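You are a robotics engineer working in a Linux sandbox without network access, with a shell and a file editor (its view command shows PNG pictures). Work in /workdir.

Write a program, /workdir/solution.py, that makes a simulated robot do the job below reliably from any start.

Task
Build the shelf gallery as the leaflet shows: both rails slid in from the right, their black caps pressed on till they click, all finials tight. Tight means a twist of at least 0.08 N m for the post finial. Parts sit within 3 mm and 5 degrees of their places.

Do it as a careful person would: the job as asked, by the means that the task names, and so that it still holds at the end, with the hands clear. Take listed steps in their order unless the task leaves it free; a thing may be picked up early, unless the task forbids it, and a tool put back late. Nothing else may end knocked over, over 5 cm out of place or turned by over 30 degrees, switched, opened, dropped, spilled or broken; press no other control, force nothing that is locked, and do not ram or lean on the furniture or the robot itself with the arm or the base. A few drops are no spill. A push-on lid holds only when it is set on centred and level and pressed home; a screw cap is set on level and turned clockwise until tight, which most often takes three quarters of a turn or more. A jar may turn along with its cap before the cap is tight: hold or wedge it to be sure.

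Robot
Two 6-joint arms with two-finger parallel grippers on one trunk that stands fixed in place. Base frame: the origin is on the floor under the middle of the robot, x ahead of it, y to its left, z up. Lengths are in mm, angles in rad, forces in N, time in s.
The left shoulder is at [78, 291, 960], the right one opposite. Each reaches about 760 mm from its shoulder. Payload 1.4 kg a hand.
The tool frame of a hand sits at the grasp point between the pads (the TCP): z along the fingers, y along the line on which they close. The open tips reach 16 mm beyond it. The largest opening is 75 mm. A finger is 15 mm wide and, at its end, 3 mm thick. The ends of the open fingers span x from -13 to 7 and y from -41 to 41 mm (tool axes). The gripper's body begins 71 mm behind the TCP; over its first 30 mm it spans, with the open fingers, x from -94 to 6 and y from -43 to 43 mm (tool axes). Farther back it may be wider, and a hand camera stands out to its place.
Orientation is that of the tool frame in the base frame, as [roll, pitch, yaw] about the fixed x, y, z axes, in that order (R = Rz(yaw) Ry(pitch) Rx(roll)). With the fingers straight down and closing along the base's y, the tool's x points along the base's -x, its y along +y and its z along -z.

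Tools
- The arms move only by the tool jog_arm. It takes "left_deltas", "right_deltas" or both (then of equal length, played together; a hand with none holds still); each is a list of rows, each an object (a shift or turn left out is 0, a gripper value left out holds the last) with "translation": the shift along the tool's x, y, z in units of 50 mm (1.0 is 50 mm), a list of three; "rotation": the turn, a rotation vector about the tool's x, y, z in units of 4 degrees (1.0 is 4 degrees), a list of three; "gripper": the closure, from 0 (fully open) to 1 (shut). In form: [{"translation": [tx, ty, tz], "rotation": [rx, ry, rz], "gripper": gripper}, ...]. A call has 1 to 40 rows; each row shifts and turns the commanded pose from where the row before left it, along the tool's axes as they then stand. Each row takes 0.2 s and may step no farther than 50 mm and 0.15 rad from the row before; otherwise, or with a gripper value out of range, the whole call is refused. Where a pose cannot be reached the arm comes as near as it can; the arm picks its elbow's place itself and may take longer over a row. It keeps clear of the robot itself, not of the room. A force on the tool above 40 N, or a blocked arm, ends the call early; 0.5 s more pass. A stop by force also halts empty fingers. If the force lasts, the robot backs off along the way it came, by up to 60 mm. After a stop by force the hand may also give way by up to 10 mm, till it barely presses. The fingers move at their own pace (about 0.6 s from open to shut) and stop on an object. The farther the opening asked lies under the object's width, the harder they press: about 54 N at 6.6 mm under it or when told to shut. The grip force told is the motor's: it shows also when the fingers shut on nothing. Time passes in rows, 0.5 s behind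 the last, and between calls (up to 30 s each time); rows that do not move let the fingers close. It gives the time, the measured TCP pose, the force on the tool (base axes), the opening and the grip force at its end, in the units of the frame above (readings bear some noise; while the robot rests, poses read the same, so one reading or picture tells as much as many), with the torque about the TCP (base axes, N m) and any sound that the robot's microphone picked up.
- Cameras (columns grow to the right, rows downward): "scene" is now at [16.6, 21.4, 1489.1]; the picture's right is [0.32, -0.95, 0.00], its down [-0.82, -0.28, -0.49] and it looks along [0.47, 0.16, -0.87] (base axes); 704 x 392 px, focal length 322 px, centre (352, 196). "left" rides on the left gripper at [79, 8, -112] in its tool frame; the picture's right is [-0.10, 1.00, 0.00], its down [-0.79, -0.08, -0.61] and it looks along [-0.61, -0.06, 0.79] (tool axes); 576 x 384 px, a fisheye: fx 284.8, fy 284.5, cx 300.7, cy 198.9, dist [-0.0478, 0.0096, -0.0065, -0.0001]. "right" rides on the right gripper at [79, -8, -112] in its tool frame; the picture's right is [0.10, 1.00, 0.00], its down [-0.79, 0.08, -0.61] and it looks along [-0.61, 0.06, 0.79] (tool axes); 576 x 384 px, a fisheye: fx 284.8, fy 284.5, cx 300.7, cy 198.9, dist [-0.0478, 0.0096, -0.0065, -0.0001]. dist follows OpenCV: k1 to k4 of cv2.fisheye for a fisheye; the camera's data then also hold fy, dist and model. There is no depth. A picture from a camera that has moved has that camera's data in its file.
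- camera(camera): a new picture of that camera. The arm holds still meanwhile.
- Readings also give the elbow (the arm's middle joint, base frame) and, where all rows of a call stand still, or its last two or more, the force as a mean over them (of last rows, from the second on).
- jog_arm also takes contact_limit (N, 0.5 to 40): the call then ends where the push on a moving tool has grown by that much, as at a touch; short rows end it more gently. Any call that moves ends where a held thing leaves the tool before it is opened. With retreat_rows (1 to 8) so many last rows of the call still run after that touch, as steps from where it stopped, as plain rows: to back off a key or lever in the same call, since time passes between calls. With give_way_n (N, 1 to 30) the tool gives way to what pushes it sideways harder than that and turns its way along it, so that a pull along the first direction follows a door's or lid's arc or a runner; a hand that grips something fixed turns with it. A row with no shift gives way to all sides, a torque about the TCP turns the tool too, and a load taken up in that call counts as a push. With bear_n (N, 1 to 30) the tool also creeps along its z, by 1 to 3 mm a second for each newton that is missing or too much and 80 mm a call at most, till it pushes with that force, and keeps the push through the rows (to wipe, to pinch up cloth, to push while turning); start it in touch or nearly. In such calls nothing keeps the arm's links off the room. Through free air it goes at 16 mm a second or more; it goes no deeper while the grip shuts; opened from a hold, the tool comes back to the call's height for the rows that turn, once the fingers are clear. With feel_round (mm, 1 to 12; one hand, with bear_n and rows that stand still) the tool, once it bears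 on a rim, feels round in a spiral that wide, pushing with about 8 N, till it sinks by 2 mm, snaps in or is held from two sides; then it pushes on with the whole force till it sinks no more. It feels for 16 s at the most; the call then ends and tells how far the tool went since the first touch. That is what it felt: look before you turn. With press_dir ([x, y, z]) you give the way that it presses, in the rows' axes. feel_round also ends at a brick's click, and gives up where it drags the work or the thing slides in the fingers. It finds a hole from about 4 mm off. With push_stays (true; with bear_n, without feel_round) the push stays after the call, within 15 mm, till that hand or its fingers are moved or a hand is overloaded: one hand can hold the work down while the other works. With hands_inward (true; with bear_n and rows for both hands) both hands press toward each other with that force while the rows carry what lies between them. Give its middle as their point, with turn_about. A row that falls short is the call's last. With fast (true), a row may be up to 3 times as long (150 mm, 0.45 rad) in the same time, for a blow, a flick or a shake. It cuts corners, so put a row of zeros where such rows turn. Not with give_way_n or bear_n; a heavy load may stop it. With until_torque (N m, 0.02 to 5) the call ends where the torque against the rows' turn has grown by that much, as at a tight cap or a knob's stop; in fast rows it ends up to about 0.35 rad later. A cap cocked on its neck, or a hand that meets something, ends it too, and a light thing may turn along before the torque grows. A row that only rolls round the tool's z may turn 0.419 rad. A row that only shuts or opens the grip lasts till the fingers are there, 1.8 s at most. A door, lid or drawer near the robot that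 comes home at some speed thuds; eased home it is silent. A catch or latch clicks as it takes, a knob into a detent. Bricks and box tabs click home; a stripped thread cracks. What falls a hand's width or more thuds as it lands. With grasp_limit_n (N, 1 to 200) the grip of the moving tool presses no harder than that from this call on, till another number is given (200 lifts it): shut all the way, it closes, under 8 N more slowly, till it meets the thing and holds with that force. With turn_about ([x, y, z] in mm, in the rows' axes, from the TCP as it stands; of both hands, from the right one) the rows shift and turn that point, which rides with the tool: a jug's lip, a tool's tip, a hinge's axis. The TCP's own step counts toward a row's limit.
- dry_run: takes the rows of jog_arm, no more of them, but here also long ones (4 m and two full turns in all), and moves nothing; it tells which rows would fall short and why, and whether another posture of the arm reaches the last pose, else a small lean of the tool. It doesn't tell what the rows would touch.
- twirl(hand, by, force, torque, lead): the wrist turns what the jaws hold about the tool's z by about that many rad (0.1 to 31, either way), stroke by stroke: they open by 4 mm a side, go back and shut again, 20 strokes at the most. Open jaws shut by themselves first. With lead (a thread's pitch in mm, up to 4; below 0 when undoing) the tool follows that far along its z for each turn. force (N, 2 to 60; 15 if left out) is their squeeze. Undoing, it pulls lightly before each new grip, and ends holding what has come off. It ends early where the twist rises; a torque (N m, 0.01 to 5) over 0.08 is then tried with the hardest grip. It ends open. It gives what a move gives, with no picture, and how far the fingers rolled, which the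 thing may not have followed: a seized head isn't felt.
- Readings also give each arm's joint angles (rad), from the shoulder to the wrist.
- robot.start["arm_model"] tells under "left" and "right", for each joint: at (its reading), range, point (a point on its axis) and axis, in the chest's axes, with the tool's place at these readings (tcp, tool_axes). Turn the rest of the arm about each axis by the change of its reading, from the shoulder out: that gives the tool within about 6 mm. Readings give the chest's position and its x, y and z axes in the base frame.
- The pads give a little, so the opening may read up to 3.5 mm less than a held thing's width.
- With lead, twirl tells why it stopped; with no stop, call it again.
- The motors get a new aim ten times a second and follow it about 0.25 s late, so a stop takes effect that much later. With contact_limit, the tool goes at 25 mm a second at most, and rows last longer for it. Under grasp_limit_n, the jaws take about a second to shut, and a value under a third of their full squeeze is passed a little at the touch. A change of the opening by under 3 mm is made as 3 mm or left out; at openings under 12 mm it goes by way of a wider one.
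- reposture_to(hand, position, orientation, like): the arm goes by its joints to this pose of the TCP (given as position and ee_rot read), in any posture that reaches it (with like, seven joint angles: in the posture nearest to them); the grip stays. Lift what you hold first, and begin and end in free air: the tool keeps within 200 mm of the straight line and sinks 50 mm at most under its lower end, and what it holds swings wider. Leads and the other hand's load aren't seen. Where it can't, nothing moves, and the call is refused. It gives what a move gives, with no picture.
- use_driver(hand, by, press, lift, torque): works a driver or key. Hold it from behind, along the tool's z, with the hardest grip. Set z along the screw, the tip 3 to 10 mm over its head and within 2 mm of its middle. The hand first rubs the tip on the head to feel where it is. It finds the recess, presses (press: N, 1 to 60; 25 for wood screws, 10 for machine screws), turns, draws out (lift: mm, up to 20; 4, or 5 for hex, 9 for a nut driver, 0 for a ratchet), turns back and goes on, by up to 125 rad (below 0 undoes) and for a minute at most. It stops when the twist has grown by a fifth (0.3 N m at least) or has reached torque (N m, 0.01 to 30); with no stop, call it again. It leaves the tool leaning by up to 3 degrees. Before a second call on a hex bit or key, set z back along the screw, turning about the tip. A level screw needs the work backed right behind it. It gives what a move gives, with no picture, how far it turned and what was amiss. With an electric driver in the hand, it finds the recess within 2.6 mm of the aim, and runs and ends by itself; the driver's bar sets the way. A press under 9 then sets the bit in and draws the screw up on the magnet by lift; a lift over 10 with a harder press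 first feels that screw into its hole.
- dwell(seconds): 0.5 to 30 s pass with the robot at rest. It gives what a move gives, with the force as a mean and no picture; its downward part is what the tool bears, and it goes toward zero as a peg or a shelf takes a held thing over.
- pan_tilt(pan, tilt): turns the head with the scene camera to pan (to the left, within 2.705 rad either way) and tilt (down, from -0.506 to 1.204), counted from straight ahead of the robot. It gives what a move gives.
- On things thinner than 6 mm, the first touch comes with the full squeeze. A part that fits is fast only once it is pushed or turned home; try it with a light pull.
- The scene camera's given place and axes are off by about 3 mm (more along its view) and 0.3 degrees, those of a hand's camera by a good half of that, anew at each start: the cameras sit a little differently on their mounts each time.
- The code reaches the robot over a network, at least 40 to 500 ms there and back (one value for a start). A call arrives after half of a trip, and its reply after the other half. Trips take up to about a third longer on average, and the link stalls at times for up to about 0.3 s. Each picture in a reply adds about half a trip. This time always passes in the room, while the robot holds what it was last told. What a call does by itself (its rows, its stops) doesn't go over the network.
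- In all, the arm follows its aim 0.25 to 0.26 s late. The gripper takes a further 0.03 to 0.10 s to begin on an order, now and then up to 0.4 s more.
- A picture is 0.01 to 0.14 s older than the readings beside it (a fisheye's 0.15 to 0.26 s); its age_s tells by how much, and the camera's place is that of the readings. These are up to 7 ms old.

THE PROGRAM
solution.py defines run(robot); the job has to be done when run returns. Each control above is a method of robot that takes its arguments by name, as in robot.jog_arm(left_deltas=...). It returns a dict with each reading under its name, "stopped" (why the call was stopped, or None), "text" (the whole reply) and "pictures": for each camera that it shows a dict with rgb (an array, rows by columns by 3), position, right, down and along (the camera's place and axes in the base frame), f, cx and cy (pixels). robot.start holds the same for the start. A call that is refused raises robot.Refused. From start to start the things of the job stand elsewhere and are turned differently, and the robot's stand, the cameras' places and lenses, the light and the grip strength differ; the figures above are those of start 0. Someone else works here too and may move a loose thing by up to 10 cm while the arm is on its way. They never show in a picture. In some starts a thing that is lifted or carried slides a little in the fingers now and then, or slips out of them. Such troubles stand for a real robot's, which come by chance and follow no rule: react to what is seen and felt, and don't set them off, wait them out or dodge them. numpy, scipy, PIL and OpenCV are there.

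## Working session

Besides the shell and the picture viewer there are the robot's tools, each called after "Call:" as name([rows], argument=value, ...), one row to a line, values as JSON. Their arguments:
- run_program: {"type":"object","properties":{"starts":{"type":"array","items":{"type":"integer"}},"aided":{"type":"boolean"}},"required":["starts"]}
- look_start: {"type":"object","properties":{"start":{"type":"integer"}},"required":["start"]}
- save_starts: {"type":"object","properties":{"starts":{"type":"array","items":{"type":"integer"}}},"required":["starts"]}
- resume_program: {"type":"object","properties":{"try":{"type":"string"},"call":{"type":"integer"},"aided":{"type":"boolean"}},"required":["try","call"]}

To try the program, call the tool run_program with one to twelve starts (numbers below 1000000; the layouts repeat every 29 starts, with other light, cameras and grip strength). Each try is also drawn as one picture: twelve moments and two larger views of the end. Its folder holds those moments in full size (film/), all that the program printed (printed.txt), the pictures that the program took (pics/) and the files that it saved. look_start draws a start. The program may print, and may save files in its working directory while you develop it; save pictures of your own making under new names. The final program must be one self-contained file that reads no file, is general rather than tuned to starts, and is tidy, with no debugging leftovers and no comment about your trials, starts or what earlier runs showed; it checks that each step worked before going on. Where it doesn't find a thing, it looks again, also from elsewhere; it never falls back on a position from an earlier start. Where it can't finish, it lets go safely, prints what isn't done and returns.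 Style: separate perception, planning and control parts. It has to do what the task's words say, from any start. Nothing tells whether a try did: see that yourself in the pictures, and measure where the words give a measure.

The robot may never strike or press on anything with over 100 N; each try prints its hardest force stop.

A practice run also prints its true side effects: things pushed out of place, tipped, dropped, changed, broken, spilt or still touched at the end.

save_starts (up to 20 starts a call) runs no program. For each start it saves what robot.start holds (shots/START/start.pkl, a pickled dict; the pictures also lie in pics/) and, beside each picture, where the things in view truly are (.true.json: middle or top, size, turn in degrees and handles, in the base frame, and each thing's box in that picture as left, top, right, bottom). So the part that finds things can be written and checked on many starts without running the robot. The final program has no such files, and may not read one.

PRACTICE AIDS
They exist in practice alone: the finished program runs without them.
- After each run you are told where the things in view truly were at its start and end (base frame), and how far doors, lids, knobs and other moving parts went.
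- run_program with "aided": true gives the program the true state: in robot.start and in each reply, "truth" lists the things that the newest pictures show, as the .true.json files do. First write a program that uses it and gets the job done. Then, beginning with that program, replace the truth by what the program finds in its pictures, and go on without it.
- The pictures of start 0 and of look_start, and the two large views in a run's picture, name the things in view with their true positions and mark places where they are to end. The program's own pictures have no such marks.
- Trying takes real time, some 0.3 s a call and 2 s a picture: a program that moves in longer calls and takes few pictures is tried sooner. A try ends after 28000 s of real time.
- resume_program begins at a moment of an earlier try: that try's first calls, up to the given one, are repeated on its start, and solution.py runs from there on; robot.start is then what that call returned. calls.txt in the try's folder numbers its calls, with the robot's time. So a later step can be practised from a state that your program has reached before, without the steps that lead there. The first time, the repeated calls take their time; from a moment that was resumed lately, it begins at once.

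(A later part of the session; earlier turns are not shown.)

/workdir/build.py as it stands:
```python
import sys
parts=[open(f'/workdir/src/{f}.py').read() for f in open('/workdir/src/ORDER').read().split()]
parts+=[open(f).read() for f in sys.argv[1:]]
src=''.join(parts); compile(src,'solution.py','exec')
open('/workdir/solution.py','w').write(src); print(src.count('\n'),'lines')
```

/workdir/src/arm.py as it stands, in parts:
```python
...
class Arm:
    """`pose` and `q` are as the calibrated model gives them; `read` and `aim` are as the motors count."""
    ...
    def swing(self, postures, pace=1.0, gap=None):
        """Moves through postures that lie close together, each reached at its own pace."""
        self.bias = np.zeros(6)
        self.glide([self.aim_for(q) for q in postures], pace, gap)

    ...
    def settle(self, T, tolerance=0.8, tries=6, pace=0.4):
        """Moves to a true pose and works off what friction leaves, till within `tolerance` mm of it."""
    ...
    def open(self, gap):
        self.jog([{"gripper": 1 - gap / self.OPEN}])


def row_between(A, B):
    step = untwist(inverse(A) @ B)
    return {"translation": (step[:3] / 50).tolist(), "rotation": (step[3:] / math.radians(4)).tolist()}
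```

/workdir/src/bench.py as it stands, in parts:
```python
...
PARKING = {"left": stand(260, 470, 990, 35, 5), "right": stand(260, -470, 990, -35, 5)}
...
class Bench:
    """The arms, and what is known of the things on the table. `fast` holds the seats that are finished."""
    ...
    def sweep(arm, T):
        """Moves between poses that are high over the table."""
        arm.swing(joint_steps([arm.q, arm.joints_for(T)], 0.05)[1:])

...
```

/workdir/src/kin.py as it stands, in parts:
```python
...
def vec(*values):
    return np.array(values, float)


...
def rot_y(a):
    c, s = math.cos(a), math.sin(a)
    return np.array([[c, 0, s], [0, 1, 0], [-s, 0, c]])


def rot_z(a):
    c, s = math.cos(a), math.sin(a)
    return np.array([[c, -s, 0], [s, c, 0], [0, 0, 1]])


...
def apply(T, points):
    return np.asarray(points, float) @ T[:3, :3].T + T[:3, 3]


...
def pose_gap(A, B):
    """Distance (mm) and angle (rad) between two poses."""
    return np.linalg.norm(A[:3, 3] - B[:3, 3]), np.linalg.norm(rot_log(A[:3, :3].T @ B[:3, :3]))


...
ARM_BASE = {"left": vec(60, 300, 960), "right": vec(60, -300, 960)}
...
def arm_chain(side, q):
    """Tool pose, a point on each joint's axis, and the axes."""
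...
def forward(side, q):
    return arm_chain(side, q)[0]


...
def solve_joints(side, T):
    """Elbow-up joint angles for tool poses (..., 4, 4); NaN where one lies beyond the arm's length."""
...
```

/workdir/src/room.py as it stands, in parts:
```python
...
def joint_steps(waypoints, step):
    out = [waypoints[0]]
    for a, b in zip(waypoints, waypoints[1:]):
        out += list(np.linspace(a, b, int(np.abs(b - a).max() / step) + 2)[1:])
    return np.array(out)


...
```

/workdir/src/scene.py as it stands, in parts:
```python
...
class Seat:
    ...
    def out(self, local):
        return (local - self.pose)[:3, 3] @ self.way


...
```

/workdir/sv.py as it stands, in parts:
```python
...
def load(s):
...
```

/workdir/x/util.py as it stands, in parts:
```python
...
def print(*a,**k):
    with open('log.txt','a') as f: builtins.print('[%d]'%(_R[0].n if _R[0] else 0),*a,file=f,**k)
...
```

```bash
cd /workdir && cat src/scene.py
```

```text
# ----------------------------------------------------------------------------
# Perception: the things on the table, and refining their poses from views
# ----------------------------------------------------------------------------
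SURE, LIKELY = 0.62, 0.45


class Stance:
    """A way in which a part rests. Cut at `level` over the ground it shows a length by width footprint;
    `poses` are those that the part may have with that footprint on the origin and along x."""

    def __init__(self, name, level, footprint, poses, on_table=False):
        self.name, self.level, self.footprint, self.poses, self.on_table = name, level, footprint, poses, on_table


def upright(*turns):
    return [pose(rot_z(math.radians(a))) for a in turns]


def lying(middle, height, droop, turns=(0, 180), spins=(0,)):
    """Poses on the side, with the point `middle` of the axis at `height` and the far end `droop` degrees down."""
    axes = [rot_z(math.radians(a)) @ rot_y(math.radians(90 + droop)) @ rot_z(math.radians(b))
            for a in turns for b in spins]
    return [pose(R, UP * height - R[:, 2] * middle) for R in axes]


class Kind:
    """`top` is the height of the face on which parts may rest, for kinds that have one."""

    def __init__(self, name, shape, count, stances, top=None):
        self.name, self.shape, self.count, self.stances, self.top = name, shape, count, stances, top


BOARD = Kind("board", BOARD_SHAPE, 1, [Stance("flat", 22, (400, 140), upright(0, 180), True)], BOARD_TOP)
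HOLDER = Kind("post holder", HOLDER_SHAPE, 1, [Stance("flat", 22, (130, 110), upright(0, 90), True)], 24.0)
RAIL_REST = Kind("rail rest", RAIL_REST_SHAPE, 1, [Stance("flat", 8, (220, 90), upright(0), True)], 6.0)
CAP_REST = Kind("cap rest", CAP_REST_SHAPE, 1, [Stance("flat", 8, (90, 40), upright(0), True)], 8.4)
RAIL = Kind("rail", RAIL_SHAPE, 2, [Stance("racked", 20, (360, 8), lying(RAIL_LENGTH / 2, 20, 0), True),
                                    Stance("lying", 6, (360, 8), lying(RAIL_LENGTH / 2, 6, 0.6))])
POST = Kind("post", POST_SHAPE, 5, [Stance("upright", 60, (20, 20), upright(0, 30, 60, 90, 120, 150)),
                                    Stance("lying", 12, (88, 20), lying(46, 10.6, 2.9, spins=(0, 90)))])
FINIAL = Kind("finial", FINIAL_SHAPE, 5, [Stance("lying", 10, (32, 20), lying(16, 10, 5.5, range(0, 360, 45))),
                                          Stance("upright", 12, (22, 22), upright(0))])
CAP = Kind("cap", CAP_SHAPE, 2, [Stance("lying", 8, (24, 15), lying(12, 7.6, 0, range(0, 360, 45))),
                                 Stance("upright", 12, (16, 16), upright(0))])
HEAD = Kind("rail's head", HEAD_SHAPE, 2, [])


class Thing:
    """A part or fixture. It rests in a stance, or rides with its `parent`: the board, or an arm.
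    `seat` is the place on the board in which it sits, or into which it is going."""

    def __init__(self, kind, T, stance=None):
        self.kind, self.shape, self.stance = kind, kind.shape, stance
        self.parent, self.local, self.seat = None, T, None

    @property
    def pose(self):
        return self.local if self.parent is None else self.parent.pose @ self.local

    @pose.setter
    def pose(self, T):
        self.local = T if self.parent is None else inverse(self.parent.pose) @ T

    @property
    def middle(self):
        return apply(self.pose, self.shape.middle)

    def attach(self, parent):
        T = self.pose
        self.parent = parent
        self.pose = T


class Freedom:
    """How far a thing may be from its believed pose: spreads of shift (mm) and turn (degrees) in a pivot frame."""

    def __init__(self, thing, shift, turn, pivot=None):
        self.thing, self.spread = thing, np.concatenate([shift, np.radians(turn)])
        self.pivot = pose(p=thing.middle) if pivot is None else pivot


class Survey:
    """The poses of some things that fit a few views best. `commit` takes them over."""

    CAMERA_SPREAD = vec(0.7, 0.7, 0.7, 0.003, 0.003, 0.003)

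    def __init__(self, views, freedoms, things, reaches=(8, 4, 2.5), spacing=4.0):
        self.views, self.freedoms = views, freedoms
        self.believed = {thing: thing.pose for thing in list(things) + [f.thing for f in freedoms]}
        self.slots = {f.thing: k for k, f in enumerate(freedoms)}
        self.moving = [t for t in self.believed if t in self.slots or t.parent in self.slots]
        self.pairs = [(k, thing) for k, view in enumerate(views) for thing in self.moving if view.may_show(thing)]
        sightings = [Sighting(views[k].picture, thing.shape, lambda x, k=k, t=thing: self._seen(k, t, x),
                              lambda x, k=k, t=thing: self._others(k, t, x)) for k, thing in self.pairs]
        cameras = [self.CAMERA_SPREAD * (1 if view.model is views[0].model else 3) for view in views[1:]]
        prior = np.concatenate([f.spread for f in freedoms] + cameras)
        self.fit = Fit(sightings, prior, reaches=reaches, spacing=spacing)

    def pose_of(self, thing, x=None):
        x = self.fit.x if x is None else x
        T = self.believed[thing]
        for mover in (thing, thing.parent):
            if mover in self.slots:
                k = self.slots[mover]
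                pivot = self.freedoms[k].pivot
                T = pivot @ twist(x[6 * k:6 * k + 6]) @ inverse(pivot) @ T
        return T

    def _from_base(self, k, x):
        at = 6 * (len(self.freedoms) + k - 1)
        return self.views[k].from_base if k == 0 else twist(x[at:at + 6]) @ self.views[k].from_base

    def _seen(self, k, thing, x):
        return self._from_base(k, x) @ self.pose_of(thing, x)

    def _others(self, k, thing, x):
        from_base = self._from_base(k, x)
        bodies = [(t.shape, self.pose_of(t, x)) for t in self.believed if t is not thing] + self.views[k].occluders
        return [(shape, from_base @ T) for shape, T in bodies]

    def support(self, thing):
        """The share of the thing's visible edges that the pictures bear out, and how many samples they make."""
        rows = [(s, e) for (_, t), s, e in zip(self.pairs, self.fit.support, self.fit.extent) if t is thing]
        support, extent = np.sum(rows, axis=0) if rows else (0.0, 0.0)
        return support / max(extent, 1e-6), extent

    def filling(self, thing):
        """The share of the thing's visible area that has its material's colour."""
        total, count = 0.0, 1e-6
        for k, view in enumerate(self.views):
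            if (k, thing) in self.pairs:
                v, u = np.nonzero(silhouette(view.lens, [(thing.shape, self._seen(k, thing, self.fit.x))]))
                every = slice(None, None, len(u) // 400 + 1)
                uv = np.column_stack([u, v])[every][view.picture.blocked[v, u][every] == 0]
                bodies = [(thing.shape, self._seen(k, thing, self.fit.x))] + self._others(k, thing, self.fit.x)
                uv = uv[first_hit(bodies, view.lens.rays(uv))[1] == 0]
                total += view.picture.looks_like(thing.shape.material)[uv[:, 1], uv[:, 0]].sum()
                count += len(uv)
        return total / count

    def confirms(self, thing, share=0.5, extent=12):
        found, length = self.support(thing)
        return found > share and length > extent

    def commit(self):
        poses = {thing: self.pose_of(thing) for thing in self.moving}
        for thing in sorted(poses, key=lambda t: t.parent is not None):
            thing.pose = poses[thing]


class Seat:
    """A part's place in the board's frame. The part comes out of it along `way`."""

    def __init__(self, name, kind, T):
        self.name, self.kind, self.pose = name, kind, T
        self.way = T[:3, 2] * (-1 if kind is RAIL else 1)

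    def at(self, out, spin=0.0):
        return shifted(self.pose, out * self.way) @ pose(rot_z(spin))

    def out(self, local):
        return (local - self.pose)[:3, 3] @ self.way


POST_SEATS = [Seat("post %d" % (k + 1), POST, pose(p=socket - UP * TENON)) for k, socket in enumerate(SOCKETS)]
FINIAL_SEATS = [Seat("finial %d" % (k + 1), FINIAL, seat.at(POST_TOP)) for k, seat in enumerate(POST_SEATS)]
RAIL_SEATS = [Seat(name + " rail", RAIL, pose(rot_y(-math.pi / 2), SOCKETS[-1] + vec(POST_WIDTH / 2 + RAIL_HEAD, 0, z - TENON)))
              for name, z in zip(("lower", "upper"), POST_HOLES)]
CAP_SEATS = [Seat("cap of the " + seat.name, CAP, seat.at(CAP_DEPTH - RAIL_LENGTH)) for seat in RAIL_SEATS]


def board_about(board, point):
    return Freedom(board, (3, 3, 2), (0.25, 0.25, 0.4), pose(p=point))


def sight_in_seat(views, things, part, outs):
    """How far a part stands out of its seat, searched for from each of `outs`; None if it isn't there."""
    board, seat, found = part.parent, part.seat, [(LIKELY, None)]
    for out in outs:
        probe = Thing(HEAD if part.kind is RAIL else part.kind, seat.at(out))
        probe.parent = board
        freedoms = [board_about(board, probe.middle), Freedom(probe, (0.8, 0.8, 4), (0.7, 0.7, 2.5), probe.pose)]
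        survey = Survey(views, freedoms, [t for t in things if t is not part], (10, 6, 3.5, 2.5))
        share, extent = survey.support(probe)
        if extent > 6 and survey.confirms(board):
            merit = share * min(survey.filling(probe) / 0.6, 1.0)
            found.append((merit, seat.out(inverse(survey.pose_of(board)) @ survey.pose_of(probe))))
    return max(found, key=lambda entry: entry[0])[1]


# ----------------------------------------------------------------------------
# Perception: finding things in overhead maps made from several views
# ----------------------------------------------------------------------------
class Overhead:
    """A grid over the table on which the views vote for materials."""

    def __init__(self, views, low, high, cell):
        self.views, self.cell = views, cell
        self.xy = np.stack(np.meshgrid(*[np.arange(a, b, cell) for a, b in zip(low, high)], indexing="ij"), -1)

    def votes(self, material, z, explained=()):
        """From -1 to 1 per cell, for its point at height z; things in `explained` don't count."""
        points = np.dstack([self.xy, np.broadcast_to(z, self.xy.shape[:2])]).astype(np.float32)
        total, weight = 0.0, 0.02
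        for view in self.views:
            clear = 1 - np.maximum(view.picture.blocked, view.mask_of(explained, view.from_base, 2))
            clear[[0, -1]], clear[:, [0, -1]] = 0, 0
            seen = apply(view.from_base.astype(np.float32), points)
            uv = view.lens.project(seen)
            w = read_along(clear, uv) * (seen[..., 2] > 0) * (300 / np.linalg.norm(seen, axis=-1).clip(200)) ** 2
            total = total + w * (2 * read_along(view.picture.looks_like(material), uv) - 1)
            weight = weight + w
        return (total / weight).astype(np.float32)

    def places(self, votes, length, width, most):
        """The best few (score, x, y, turn) for a footprint with the material inside and not around it."""
        rim = max(8.0, 0.12 * width)
        half = int((math.hypot(length, width) / 2 + rim) / self.cell) + 2
        x, y = np.indices((2 * half + 1,) * 2) * self.cell - half * self.cell
        best, best_turn = np.full(votes.shape, -1.0), np.zeros(votes.shape)
        count = 1 if length == width else int(np.clip(math.pi * length / min(width, 40), 8, 120))
        for turn in np.arange(count) * math.pi / count:
            u, v = x * math.cos(turn) + y * math.sin(turn), y * math.cos(turn) - x * math.sin(turn)
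            out = np.maximum(np.abs(u) - length / 2, np.abs(v) - width / 2)
            inside, around = ramp(out, 0, -self.cell), (out > 2) & (out < rim + 2)
            kernel = (0.6 * inside / inside.sum() - 0.4 * around / around.sum()).astype(np.float32)
            score = cv2.filter2D(votes, -1, kernel, borderType=cv2.BORDER_CONSTANT)
            best_turn[score > best], best = turn, np.maximum(best, score)
        found = []
        while len(found) < most and best.max() > 0.2:
            at = np.unravel_index(best.argmax(), best.shape)
            found.append((best[at], *self.xy[at], best_turn[at]))
            local = (self.xy - self.xy[at]) @ rot_z(best_turn[at])[:2, :2]
            best[(np.abs(local) < vec(length, width) * 0.7 + 4).all(-1)] = -1
        return found


def ground_height(things, xy):
    """Height of what lies under the points: the table, or the top of a fixture."""
    z = np.full(np.shape(xy)[:-1], TABLE_Z)
    for thing in things:
        if thing.kind.top is not None:
            local = (xy - thing.pose[:2, 3]) @ thing.pose[:2, :2]
            z[(np.abs(local) < thing.shape.corners.max(0)[:2]).all(-1)] = TABLE_Z + thing.kind.top
    return z


def best_views(views, thing, count):
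    """The views that show most of a thing, each from a different direction."""
    corners = apply(thing.pose, thing.shape.corners[::max(len(thing.shape.corners) // 16, 1)])
    worth = np.array([view.shows(corners).mean() / np.linalg.norm(view.camera[:3, 3] - thing.middle) for view in views])
    sights = np.array([unit(view.camera[:3, 3] - thing.middle) for view in views])
    chosen = []
    while len(chosen) < count and worth.max() > 0:
        k = worth.argmax()
        chosen.append(views[k])
        worth = worth * (1 - 0.5 * ramp(sights @ sights[k], 0.8, 1.0))
        worth[k] = 0
    return chosen


def try_place(views, things, kind, stance, place, slack):
    """The best-fitting thing of a kind at a place on the table, as a list of at most one (merit, thing)."""
    _, x, y, turn = place
    z = TABLE_Z if stance.on_table else float(ground_height(things, vec(x, y)))
    swing = min(20.0, 600 * slack / stance.footprint[0])
    tilt = 0.3 if kind.top else 1.5
    best = None
    for local in stance.poses:
        thing = Thing(kind, pose(rot_z(turn), vec(x, y, z)) @ local, stance)
        chosen = best_views(views, thing, 4)
        if chosen:
            freedom = Freedom(thing, (5 * slack, 5 * slack, 1.5 * slack), (tilt * slack, tilt * slack, swing))
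            survey = Survey(chosen, [freedom], things, (10 * slack, 6, 3.5, 2.5), 5.0)
            share, extent = survey.support(thing)
            if extent > 12 and (best is None or share > best[0]):
                best = share, thing, survey
    if best is None:
        return []
    share, thing, survey = best
    survey.commit()
    return [(share * min(survey.filling(thing) / 0.6, 1.0), thing)]


def find(views, things, kind, wanted, area, slack=1.0):
    """Up to `wanted` things of a kind that the views show in an area (two corners), besides the known `things`."""
    overhead = Overhead(views, *area, 2.0 if kind.top is None else 4.0)
    material, tried = kind.shape.material, []
    ground = ground_height(things, overhead.xy)

    def best(least):
        chosen = []
        for merit, thing in sorted(tried, key=lambda entry: -entry[0]):
            if merit > least and not any(overlap(thing, other) for other in list(things) + chosen):
                chosen.append(thing)
        return chosen[:wanted]

    for stance in kind.stances:
        explained = [(t.shape, t.pose) for t in list(things) + best(SURE) if t.shape.material == material]
        votes = overhead.votes(material, stance.level + (TABLE_Z if stance.on_table else ground), explained)
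        for place in overhead.places(votes, *stance.footprint, wanted - len(best(SURE)) + 3):
            tried += try_place(views, list(things) + best(SURE), kind, stance, place, slack)
            if len(best(SURE)) == wanted:
                return best(SURE)
    return best(LIKELY)


def board_guesses(views):
    """Rough poses of the board, either way round, from views of arms that aren't calibrated yet."""
    overhead = Overhead(views, (150, -500), (950, 700), 4.0)
    places = overhead.places(overhead.votes("board", TABLE_Z + BOARD_TOP), *BOARD.stances[0].footprint, 1)
    return [pose(rot_z(turn), vec(x, y, TABLE_Z)) @ local for _, x, y, turn in places for local in BOARD.stances[0].poses]


def refind_board(views, things, board):
    """Follows the board, with what is fitted to it, to where the views show it. Returns whether they do."""
    was, found = board.pose, []
    moved = [T for T in board_guesses(views) if T[:3, 0] @ was[:3, 0] > 0]
    for board.pose in [was] + moved:
        survey = Survey(best_views(views, board, 6), [Freedom(board, (10, 10, 1), (0.1, 0.1, 3))], things, (20, 10, 5, 2.5), 6.0)
        found.append((survey.support(board)[0], survey.pose_of(board)))
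    share, T = max(found, key=lambda entry: entry[0])
    board.pose = pose(rot_z(math.atan2(T[1, 0], T[0, 0])), vec(T[0, 3], T[1, 3], TABLE_Z)) if share > LIKELY else was
    return share > LIKELY


def table_area(views):
    """Two corners of the table top: the largest patch of its colour."""
    overhead = Overhead(views, (100, -800), (1100, 1000), 8.0)
    votes = cv2.blur(overhead.votes("table", TABLE_Z), (3, 3))
    _, labels, stats, _ = cv2.connectedComponentsWithStats((votes > -0.2).astype(np.uint8) & (votes != 0))
    xy = overhead.xy[labels == 1 + stats[1:, cv2.CC_STAT_AREA].argmax()]
    return np.percentile(xy, 0.5, axis=0) - 15, np.percentile(xy, 99.5, axis=0) + 15


def overlap(a, b):
    """Whether two things claim the same room."""
    return min(b.shape.distance(apply(inverse(b.pose), a.middle)), a.shape.distance(apply(inverse(a.pose), b.middle))) < 1.0


class Clutter:
    """Height map of what stands on the table besides the kit. The leaflet leans away from the robot."""

    CELL, SLOPE, HIGHEST = 6.0, 1.4, 270.0

    def __init__(self, views, things, area):
        self.low = area[0] + 45
        overhead = Overhead(views, self.low, area[1] - 45, self.CELL)
        foreign = overhead.votes("table", TABLE_Z, [(t.shape, t.pose) for t in things]) < -0.6
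        foreign = cv2.morphologyEx(foreign.astype(np.uint8), cv2.MORPH_OPEN, np.ones((9, 9), np.uint8))
        foreign[-1] = 1
        behind = np.maximum.accumulate(cv2.dilate(foreign, np.ones((5, 5), np.uint8)), axis=0)
        self.heights = TABLE_Z + np.minimum(np.cumsum(behind, axis=0) * self.CELL * self.SLOPE, self.HIGHEST)

    def height(self, xy):
        cell = np.clip(((xy - self.low) / self.CELL).round().astype(int), 0, np.array(self.heights.shape) - 1)
        return self.heights[cell[..., 0], cell[..., 1]]
```

View /workdir/runs/029_start27/film.png

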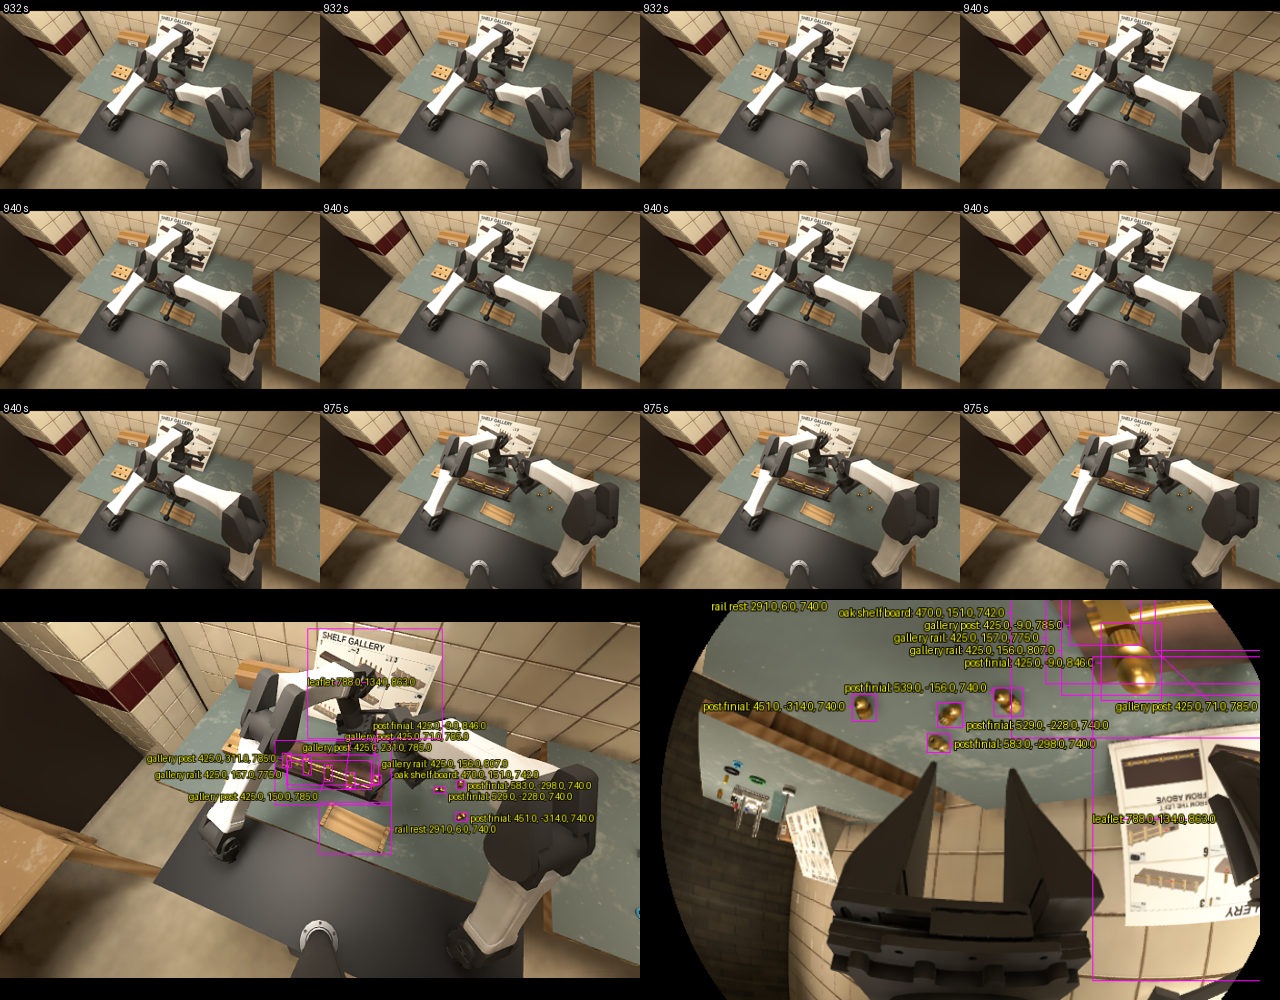

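View /workdir/runs/029_start27/pics/434_scene.png

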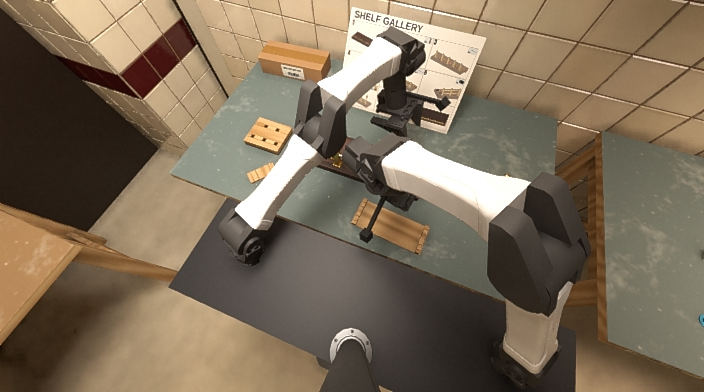

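```bash
cd /workdir && cat > t30.py <<'EOF'
import pickle,re,numpy as np,sys
src=''.join(open(f'src/{f}.py').read() for f in open('src/ORDER').read().split()); exec(src)
np.set_printoptions(precision=0,suppress=True,linewidth=220)
o=pickle.load(open('runs/029_start27/dry.pkl','rb'))
def segs(side,q):
    T,p,a=arm_chain(side,q)
    fore=rot_z(q[0])@rot_y(q[1]+q[2]-math.pi/2)
    return dict(up=(p[1],p[2]),elb=(p[2],p[2]+fore[:,2]*60),fore=(p[2]+fore[:,2]*60,p[3]),wr=(p[3],p[4]),hand=(p[4],apply(T,vec(-44,0,-70))),fing=(apply(T,vec(-20,0,-70)),T[:3,3]),cam=(apply(T,vec(0,0,-130)),apply(T,vec(85,0,-120))))
def sd(a,b):
    t=np.linspace(0,1,25)[:,None]; A=a[0]+t*(a[1]-a[0]); B=b[0]+t*(b[1]-b[0]); return np.linalg.norm(A[:,None]-B,axis=-1).min()
for L,P,t in o:
    m=re.search(r'\(row (\d+): ([^;]*);',t)
    if not m: print('clear', t[:80]); continue
    k=int(m.group(1))
    if k==1 or 'other arm' not in m.group(2): continue
    A=segs('left',L)
    res=[]
    for kk in (k-2,k-1):
        B=segs('right',P[kk]); d=sorted((sd(A[a],B[b]),a,b) for a in A for b in B)
        res.append(' '.join('%s-%s %.0f'%(a,b,x) for x,a,b in d[:4]))
    print(k,'|',res[1])
EOF
python t30.py
```

```text
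4 | cam-hand 38 cam-fing 59 cam-cam 72 cam-wr 76
10 | cam-hand 79 cam-wr 86 cam-cam 102 cam-fing 109
7 | cam-fing 126 cam-cam 127 cam-hand 142 fore-hand 157
11 | cam-cam 93 cam-hand 100 cam-wr 100 cam-fing 132
4 | cam-hand 60 cam-fing 80 fore-fing 119 cam-cam 123
14 | cam-hand 165 cam-fing 167 cam-cam 179 cam-wr 188
14 | cam-fing 109 cam-hand 129 fing-fing 157 hand-fing 183
18 | cam-fing 185 fore-hand 197 fore-wr 199 elb-hand 203
4 | fore-fing 164 cam-hand 165 cam-fing 175 wr-fing 194
7 | fore-fing 165 cam-hand 169 cam-fing 173 fore-hand 189
14 | cam-hand 193 cam-fing 214 fore-hand 218 fore-wr 218
4 | cam-hand 76 cam-fing 84 fing-fing 131 cam-cam 137
8 | cam-fing 69 wr-fing 139 fore-fing 141 cam-hand 145
13 | cam-hand 148 cam-fing 169 fing-fing 177 fore-hand 185
11 | cam-fing 150 cam-hand 183 fing-fing 196 hand-fing 202
12 | fore-fing 154 wr-fing 194 elb-fing 199 elb-cam 208
9 | cam-fing 121 cam-hand 121 cam-cam 159 fing-fing 161
3 | cam-hand 157 cam-fing 170 cam-wr 184 cam-cam 192
16 | fing-fing 172 cam-fing 173 hand-fing 174 fore-hand 186
14 | fore-hand 199 cam-hand 208 cam-wr 210 wr-hand 216
3 | fing-fing 136 cam-hand 146 cam-fing 147 hand-fing 175
15 | fore-fore 199 fore-wr 199 cam-hand 201 cam-wr 204
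```

```bash
cd /workdir && cat > x/e11.py <<'EOF'

def run(robot):
    L,R=Arm(robot,'left'),Arm(robot,'right')
    Bench.sweep(R,PARKING['right']); R.settle(PARKING['right'],1,3)
    rng=np.random.default_rng(0); out=[]
    for left in ((-21,50,45,65,18,-99),(-35,25,85,60,-20,30),(-50,45,70,30,30,-60),(-30,10,100,60,0,100),(-45,20,100,50,10,0)):
        L.swing(joint_steps([L.q,np.radians(left)],0.03)[1:]); L.settle(forward('left',np.radians(left)),1,3)
        builtins.print(np.degrees(L.q),pose_gap(L.read,L.aim),pose_gap(R.read,R.aim))
        n=0
        while n<45:
            g=np.radians([-12,rng.uniform(0,70),rng.uniform(35,115),rng.uniform(0,85),rng.uniform(-60,60),rng.uniform(-110,110)])
            T=forward('right',g)
            if T[2,3]<760 or T[2,3]>1000 or np.hypot(*(T[:2,3]-ARM_BASE['right'][:2]))<330 or T[2,2]>-0.2: continue
            n+=1
            P=[g+np.radians([a,0,0,0,0,0]) for a in [0]+list(np.arange(10,86,2.0))]
            poses=[R.aim]+[forward('right',p) for p in P]
            t=robot.dry_run(right_deltas=[row_between(A,B) for A,B in zip(poses,poses[1:])])['text']
            out.append((solve_joints('left',L.read),P,t))
    pickle.dump(out,open('dry.pkl','wb'))
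EOF
python build.py x/util.py x/e11.py
```

```text
2540 lines
```

Call:
run_program(starts=[27])

```text
start 27: the program ran to its end; ended at 155 s after 247 calls; force stops 0; side effects: none; picture: runs/030_start27/film.png
truly, at the start (base frame, mm): oak shelf board middle [470.0, 150.0, 742.0], turned -90.0 degrees; gallery post middle [254.0, 548.0, 778.0], turned -153.0 degrees; gallery post middle [354.0, 579.0, 778.0], turned -107.0 degrees; gallery post middle [541.0, 419.0, 778.0], turned 9.0 degrees; gallery post middle [335.0, 222.0, 778.0], turned 175.0 degrees; gallery post middle [426.0, 397.0, 778.0], turned -100.0 degrees; gallery rail middle [266.0, 11.0, 750.0], turned 175.0 degrees; gallery rail middle [316.0, 7.0, 750.0], turned 175.0 degrees; post finial middle [504.0, -99.0, 740.0], turned -90.0 degrees; post finial middle [529.0, -228.0, 740.0], turned 109.0 degrees; post finial middle [451.0, -314.0, 740.0], turned 143.0 degrees; post finial middle [539.0, -156.0, 740.0], turned -172.0 degrees; post finial middle [583.0, -298.0, 740.0], turned -3.0 degrees; rail end cap middle [290.0, 476.0, 746.0], turned 142.0 degrees; rail end cap middle [330.0, 445.0, 746.0], turned 142.0 degrees; end cap rest middle [311.0, 460.0, 735.0], turned -128.0 degrees
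truly, at the end (base frame, mm): oak shelf board middle [470.0, 150.0, 742.0], turned -90.0 degrees; gallery post middle [254.0, 548.0, 778.0], turned -153.0 degrees; gallery post middle [354.0, 579.0, 778.0], turned -107.0 degrees; gallery post middle [541.0, 419.0, 778.0], turned 9.0 degrees; gallery post middle [335.0, 222.0, 778.0], turned 175.0 degrees; gallery rail middle [266.0, 11.0, 750.0], turned 175.0 degrees; gallery rail middle [316.0, 7.0, 750.0], turned 175.0 degrees; post finial middle [504.0, -99.0, 740.0], turned -90.0 degrees; post finial middle [529.0, -228.0, 740.0], turned 109.0 degrees; post finial middle [451.0, -314.0, 740.0], turned 143.0 degrees; post finial middle [539.0, -156.0, 740.0], turned -172.0 degrees; post finial middle [583.0, -298.0, 740.0], turned -3.0 degrees; rail end cap middle [290.0, 476.0, 746.0], turned 142.0 degrees; rail end cap middle [330.0, 445.0, 746.0], turned 142.0 degrees; rail rest middle [292.0, 6.0, 740.0], turned -95.0 degrees; end cap rest middle [311.0, 460.0, 735.0], turned -128.0 degrees
[-21.   48.9  47.1  64.1  18.1 -99.3] (np.float64(3.8582685243509323), np.float64(0.007229021380942267)) (np.float64(1.199116253040594), np.float64(0.008222694293038757))
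[-34.9  23.9  86.4  59.6 -20.   30.3] (np.float64(1.404679644354349), np.float64(0.004450742337404286)) (np.float64(1.199116253040594), np.float64(0.008222694293038757))
[-49.9  44.   70.8  29.6  30.2 -59.8] (np.float64(1.470217063479202), np.float64(0.0037993432535484636)) (np.float64(1.199116253040594), np.float64(0.008222694293038757))
[-30.    9.5 101.2  59.8   0.1 100.4] (np.float64(1.7494924939335055), np.float64(0.005974143240306601)) (np.float64(1.199116253040594), np.float64(0.008222694293038757))
[-45.   19.5 101.   49.9  10.2  -0.2] (np.float64(3.4408698132944258), np.float64(0.01211424501959448)) (np.float64(1.199116253040594), np.float64(0.008222694293038757))
```

```bash
cd /workdir && sed -i 's/029_start27/030_start27/' t30.py && python t30.py | sort -t'|' -k2 | awk '{print}' | cut -c1-70 | head -190 | column -c 220
```

```text
bash: column: command not found
```

```bash
cd /workdir && python t30.py | cut -d'|' -f2 | sort | cut -c1-48 | paste - - - - | head -50
```

```text
 cam-fore 104 cam-wr 104 fing-wr 107 fing-hand 1	 cam-fore 49 cam-wr 49 fing-hand 95 cam-hand 102	 cam-fore 56 cam-wr 56 fing-hand 64 fing-cam 65	 cam-fore 64 cam-wr 64 fing-hand 97 fing-wr 98
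 cam-fore 76 cam-wr 76 fing-hand 88 fing-wr 95	 cam-hand 125 fore-hand 129 fore-wr 129 up-cam 1	 cam-hand 29 cam-wr 50 fing-fing 53 cam-fing 58	 cam-hand 40 cam-wr 55 fing-fing 56 fing-hand 76
 cam-wr 116 cam-hand 117 cam-fore 133 cam-cam 15	 cam-wr 54 cam-fore 65 cam-hand 65 fing-cam 70	 cam-wr 57 cam-fore 60 cam-hand 79 fing-hand 95	 cam-wr 61 cam-hand 66 cam-fore 79 cam-cam 119
 cam-wr 63 cam-hand 63 cam-fore 90 cam-cam 103	 elb-cam 59 up-cam 59 fore-cam 78 fore-hand 126	 fing-cam 108 hand-cam 123 hand-fore 128 wr-fore	 fing-cam 25 fing-hand 45 fing-wr 50 cam-fore 73
 fing-cam 29 hand-cam 46 cam-wr 54 cam-fore 54	 fing-cam 35 hand-cam 41 fing-fing 76 fing-hand 	 fing-cam 35 hand-cam 86 hand-hand 103 hand-wr 1	 fing-cam 4 hand-cam 55 hand-wr 96 hand-hand 97
 fing-cam 5 hand-cam 20 cam-cam 80 hand-fing 90	 fing-cam 51 hand-cam 81 hand-fore 102 hand-wr 1	 fing-cam 54 hand-cam 98 hand-wr 111 hand-hand 1	 fing-cam 67 hand-cam 93 hand-fore 104 fing-fing
 fing-cam 71 fing-hand 97 fing-wr 97 hand-wr 105	 fing-cam 71 hand-hand 104 hand-wr 104 fing-hand	 fing-cam 82 hand-cam 96 hand-wr 131 hand-fore 1	 fing-cam 82 hand-fore 97 hand-wr 102 fing-fore 
 fing-cam 85 hand-wr 109 hand-cam 110 hand-fore 	 fing-cam 88 hand-cam 90 hand-wr 131 hand-hand 1	 fing-cam 90 hand-cam 95 fing-fing 100 fing-hand	 fing-cam 94 hand-fore 96 hand-wr 98 fing-fore 1
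 fing-cam 94 hand-wr 97 hand-hand 97 hand-fore 1	 fing-cam 99 hand-cam 113 hand-wr 132 hand-fore 	 fing-elb 118 fing-up 118 hand-fore 125 hand-elb	 fing-elb 119 fing-up 119 hand-fore 122 cam-elb 
 fing-fing 101 hand-hand 102 hand-cam 102 hand-f	 fing-fing 116 hand-hand 116 hand-fing 118 fing-	 fing-fing 129 fing-hand 130 hand-wr 134 hand-fo	 fing-fing 37 hand-fing 57 hand-hand 77 fing-han
 fing-fing 51 hand-fing 72 hand-cam 82 hand-hand	 fing-fing 7 hand-fing 23 hand-hand 42 fing-hand	 fing-fing 75 fing-hand 96 fing-cam 97 cam-hand 	 fing-fing 80 hand-fing 86 hand-hand 87 fing-han
 fing-fing 97 fing-hand 98 hand-wr 98 hand-fore 	 fing-fore 74 fing-wr 74 fing-hand 122 cam-fore 	 fing-hand 104 fing-wr 104 fing-fore 106 hand-fo	 fing-hand 111 hand-wr 116 hand-fore 116 fing-wr
 fing-hand 49 fing-fing 61 hand-hand 72 hand-fin	 fing-hand 51 fing-fing 61 hand-cam 77 hand-fing	 fing-hand 60 fing-fing 76 hand-hand 87 hand-wr 	 fing-hand 61 fing-wr 71 fing-fore 95 fing-fing 
 fing-hand 65 fing-cam 71 fing-wr 78 fing-fing 8	 fing-hand 66 cam-wr 72 cam-hand 80 cam-fore 81	 fing-hand 67 fing-fing 82 hand-hand 103 hand-wr	 fing-hand 67 fing-fing 92 hand-wr 105 hand-fore
 fing-hand 67 fing-wr 67 cam-fore 82 cam-wr 83	 fing-hand 70 fing-fing 94 fing-wr 102 hand-wr 1	 fing-hand 77 fing-wr 77 cam-fore 95 cam-wr 96	 fing-hand 83 fing-fing 88 fing-cam 104 hand-wr 
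 fing-hand 96 cam-fore 97 cam-wr 97 fing-wr 104	 fing-hand 98 hand-hand 98 hand-wr 113 fing-fing	 fing-hand 98 hand-wr 103 hand-fore 104 fing-wr 	 fing-wr 77 cam-fore 81 fing-fore 82 cam-wr 85
 fing-wr 93 fing-fore 93 hand-fore 98 hand-wr 10	 fore-fore 83 wr-fore 83 fore-wr 107 wr-wr 107	 hand-cam 10 cam-cam 49 wr-cam 51 fing-cam 54	 hand-cam 105 fing-cam 114 wr-fore 117 hand-fore
 hand-cam 105 hand-hand 108 hand-fing 110 hand-w	 hand-cam 105 hand-wr 116 hand-hand 116 wr-wr 11	 hand-cam 105 wr-cam 110 fing-cam 144 fore-cam 1	 hand-cam 105 wr-cam 111 fing-cam 135 cam-cam 13
 hand-cam 106 wr-cam 107 hand-wr 118 wr-wr 118	 hand-cam 107 hand-fing 116 fing-fing 120 hand-h	 hand-cam 107 wr-cam 107 fore-cam 139 cam-cam 15	 hand-cam 107 wr-cam 108 hand-fing 131 fore-cam 
 hand-cam 109 fing-cam 114 wr-fore 134 hand-fore	 hand-cam 119 hand-hand 120 hand-fing 123 hand-w	 hand-cam 120 fing-fing 122 fing-hand 132 hand-f	 hand-cam 14 fing-cam 43 cam-cam 65 wr-cam 70
 hand-cam 2 fing-cam 26 cam-cam 43 wr-cam 74	 hand-cam 2 fing-cam 42 cam-cam 43 wr-cam 56	 hand-cam 21 wr-cam 51 cam-cam 65 fing-cam 67	 hand-cam 39 wr-cam 71 fing-cam 72 cam-cam 85
 hand-cam 43 fing-cam 57 fing-fing 83 cam-cam 88	 hand-cam 43 fing-cam 60 cam-cam 96 wr-cam 102	 hand-cam 69 wr-cam 69 fore-cam 105 cam-cam 125	 hand-cam 70 fing-cam 84 wr-cam 117 hand-hand 12
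 hand-cam 72 fing-cam 94 wr-cam 111 hand-hand 11	 hand-cam 73 wr-cam 73 hand-hand 112 hand-fing 1	 hand-cam 74 fing-cam 87 fing-fing 105 hand-hand	 hand-cam 75 wr-cam 96 fing-cam 101 cam-cam 118
 hand-cam 76 wr-cam 85 fing-cam 110 hand-fing 11	 hand-cam 78 fing-cam 99 wr-cam 109 wr-hand 121	 hand-cam 78 fing-fing 83 hand-fing 85 fing-cam 	 hand-cam 78 wr-cam 88 cam-cam 93 fing-cam 94
 hand-cam 79 wr-cam 92 fing-cam 104 cam-cam 116	 hand-cam 83 fing-cam 91 cam-cam 92 wr-cam 102	 hand-cam 85 hand-fing 103 wr-fing 104 hand-hand	 hand-cam 88 fing-cam 101 hand-fore 120 wr-fore 
 hand-cam 89 wr-cam 103 fing-cam 118 cam-cam 132	 hand-cam 95 wr-cam 95 hand-hand 114 hand-fing 1	 hand-cam 96 wr-cam 100 fing-cam 136 hand-fing 1	 hand-fing 118 hand-hand 119 hand-cam 126 hand-w
 hand-fing 119 hand-hand 122 hand-cam 123 hand-w	 hand-fing 132 hand-hand 146 wr-hand 150 wr-fing	 hand-fing 15 fing-hand 28 fing-cam 29 fing-fing	 hand-fing 36 fing-fing 46 hand-hand 49 fing-han
 hand-fing 37 fing-fing 50 hand-hand 85 cam-fing	 hand-fing 63 hand-hand 66 fing-fing 70 fing-han	 hand-fing 65 fing-fing 75 hand-hand 97 fing-han	 hand-fing 86 cam-cam 102 fing-fing 105 hand-cam
 hand-fing 87 wr-cam 94 fore-cam 97 fing-fing 10	 hand-fing 89 fing-fing 108 hand-hand 142 wr-fin	 hand-fing 90 fing-fing 114 wr-fing 141 hand-cam	 hand-fore 100 fing-fore 106 hand-wr 108 fing-wr
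 hand-fore 103 fing-fore 120 hand-wr 132 wr-fore	 hand-fore 104 wr-fore 117 fing-fore 127 cam-for	 hand-fore 105 wr-fore 117 hand-wr 128 fing-fore	 hand-fore 107 fing-cam 121 fing-fore 122 wr-for
 hand-fore 107 wr-fore 118 hand-hand 127 hand-wr	 hand-fore 108 wr-fore 118 fing-fore 131 cam-for	 hand-fore 113 wr-fore 121 cam-fore 136 cam-up 1	 hand-fore 114 hand-wr 119 fing-fore 129 fing-wr
 hand-fore 114 hand-wr 121 fing-fore 130 fing-wr	 hand-fore 118 hand-wr 118 fing-fore 125 fing-wr	 hand-fore 118 wr-fore 119 fore-fore 141 cam-for	 hand-fore 118 wr-fore 123 cam-elb 129 cam-up 12
 hand-fore 118 wr-fore 123 cam-fore 140 cam-up 1	 hand-fore 125 hand-wr 125 fing-fore 139 fing-wr	 hand-fore 128 wr-fore 128 fore-fore 151 hand-wr	 hand-fore 128 wr-fore 129 fore-fore 149 hand-wr
 hand-fore 133 wr-fore 133 hand-wr 134 wr-wr 137	 hand-fore 156 hand-wr 156 wr-fore 156 wr-wr 156	 hand-fore 93 hand-wr 93 fing-cam 113 fing-fore 	 hand-fore 98 hand-wr 98 hand-cam 110 hand-hand 
 hand-fore 99 hand-wr 99 wr-fore 120 fing-fore 1	 hand-hand 104 wr-hand 117 hand-wr 117 wr-wr 118	 hand-hand 106 hand-wr 106 fing-hand 110 fing-wr	 hand-hand 107 hand-wr 110 hand-fore 123 fing-ha
 hand-hand 110 hand-wr 115 wr-hand 120 wr-wr 122	 hand-hand 111 hand-fore 113 hand-wr 113 wr-fore	 hand-hand 115 wr-hand 119 hand-wr 127 hand-cam 	 hand-hand 117 hand-wr 117 wr-hand 117 wr-wr 117
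 hand-hand 117 hand-wr 117 wr-wr 121 wr-fore 122	 hand-hand 120 wr-hand 127 hand-fing 127 wr-fing	 hand-hand 122 hand-wr 122 wr-wr 128 hand-fore 1	 hand-hand 122 hand-wr 132 hand-fing 134 fing-ha
 hand-hand 126 hand-wr 126 fing-hand 135 fing-wr	 hand-hand 127 wr-hand 128 hand-wr 128 wr-wr 128	 hand-hand 129 hand-wr 135 wr-hand 143 wr-wr 144	 hand-hand 131 hand-wr 131 wr-wr 134 wr-fore 136
 hand-hand 131 hand-wr 135 hand-fore 142 wr-wr 1	 hand-hand 133 hand-wr 133 wr-wr 133 wr-hand 133	 hand-hand 144 hand-wr 144 fing-hand 164 fing-wr	 hand-hand 50 fing-fing 52 fing-hand 55 hand-fin
 hand-hand 85 hand-fing 105 fing-hand 107 wr-han	 hand-hand 97 fing-hand 107 hand-wr 119 hand-fin	 hand-hand 97 fing-hand 114 wr-hand 114 hand-fin	 hand-wr 101 hand-fore 103 hand-hand 109 fing-wr
 hand-wr 101 hand-fore 104 hand-hand 112 fing-ha	 hand-wr 103 fing-hand 108 fing-wr 108 hand-hand	 hand-wr 103 hand-fore 105 fing-hand 107 fing-wr	 hand-wr 105 hand-hand 105 hand-fore 117 fing-ca
 hand-wr 109 hand-hand 111 hand-fore 121 fing-wr	 hand-wr 110 fing-wr 110 fing-hand 110 hand-fore	 hand-wr 110 hand-hand 111 hand-fore 119 wr-fore	 hand-wr 112 hand-hand 114 hand-fore 119 fing-wr
 hand-wr 113 hand-fore 114 fing-hand 118 fing-wr	 hand-wr 129 hand-hand 129 wr-wr 130 wr-hand 130	 hand-wr 129 hand-hand 130 wr-wr 130 wr-fore 133	 hand-wr 130 hand-fore 133 hand-hand 133 fing-ha
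 hand-wr 133 wr-wr 133 hand-fore 134 wr-fore 134	 hand-wr 141 hand-hand 142 wr-wr 143 wr-fore 145	 hand-wr 87 hand-fore 92 hand-hand 92 fing-cam 9	 hand-wr 92 hand-hand 95 hand-fore 103 fing-wr 1
 hand-wr 94 hand-fore 95 hand-hand 105 wr-fore 1	 hand-wr 96 hand-fore 96 hand-hand 108 wr-fore 1	 hand-wr 97 hand-fore 102 hand-hand 104 fing-wr 	 hand-wr 97 hand-fore 99 hand-hand 110 fing-cam 
 hand-wr 98 hand-fore 98 hand-hand 116 fing-wr 1	 up-hand 145 elb-hand 146 up-fing 154 elb-fing 1	 wr-cam 79 hand-cam 79 hand-fing 87 fore-cam 92	 wr-fore 117 hand-fore 118 fore-fore 131 hand-wr
 wr-fore 118 hand-fore 119 fore-fore 130 hand-wr	 wr-fore 119 hand-fore 121 fore-fore 129 hand-wr	 wr-fore 120 hand-fore 124 fore-fore 128 wr-wr 1	 wr-fore 127 hand-fore 130 cam-up 134 fore-fore 
 wr-fore 128 hand-fore 130 fore-fore 135 hand-ca	 wr-fore 133 hand-fore 134 fore-fore 143 hand-wr	 wr-fore 133 hand-fore 134 fore-fore 143 hand-wr	 wr-hand 122 wr-wr 122 hand-cam 124 hand-hand 12
 wr-wr 131 hand-wr 131 wr-fore 132 hand-fore 132	clear every row is in reach	clear every row is in reach	clear every row is in reach
clear every row is in reach	clear every row is in reach	clear every row is in reach	clear every row is in reach
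```

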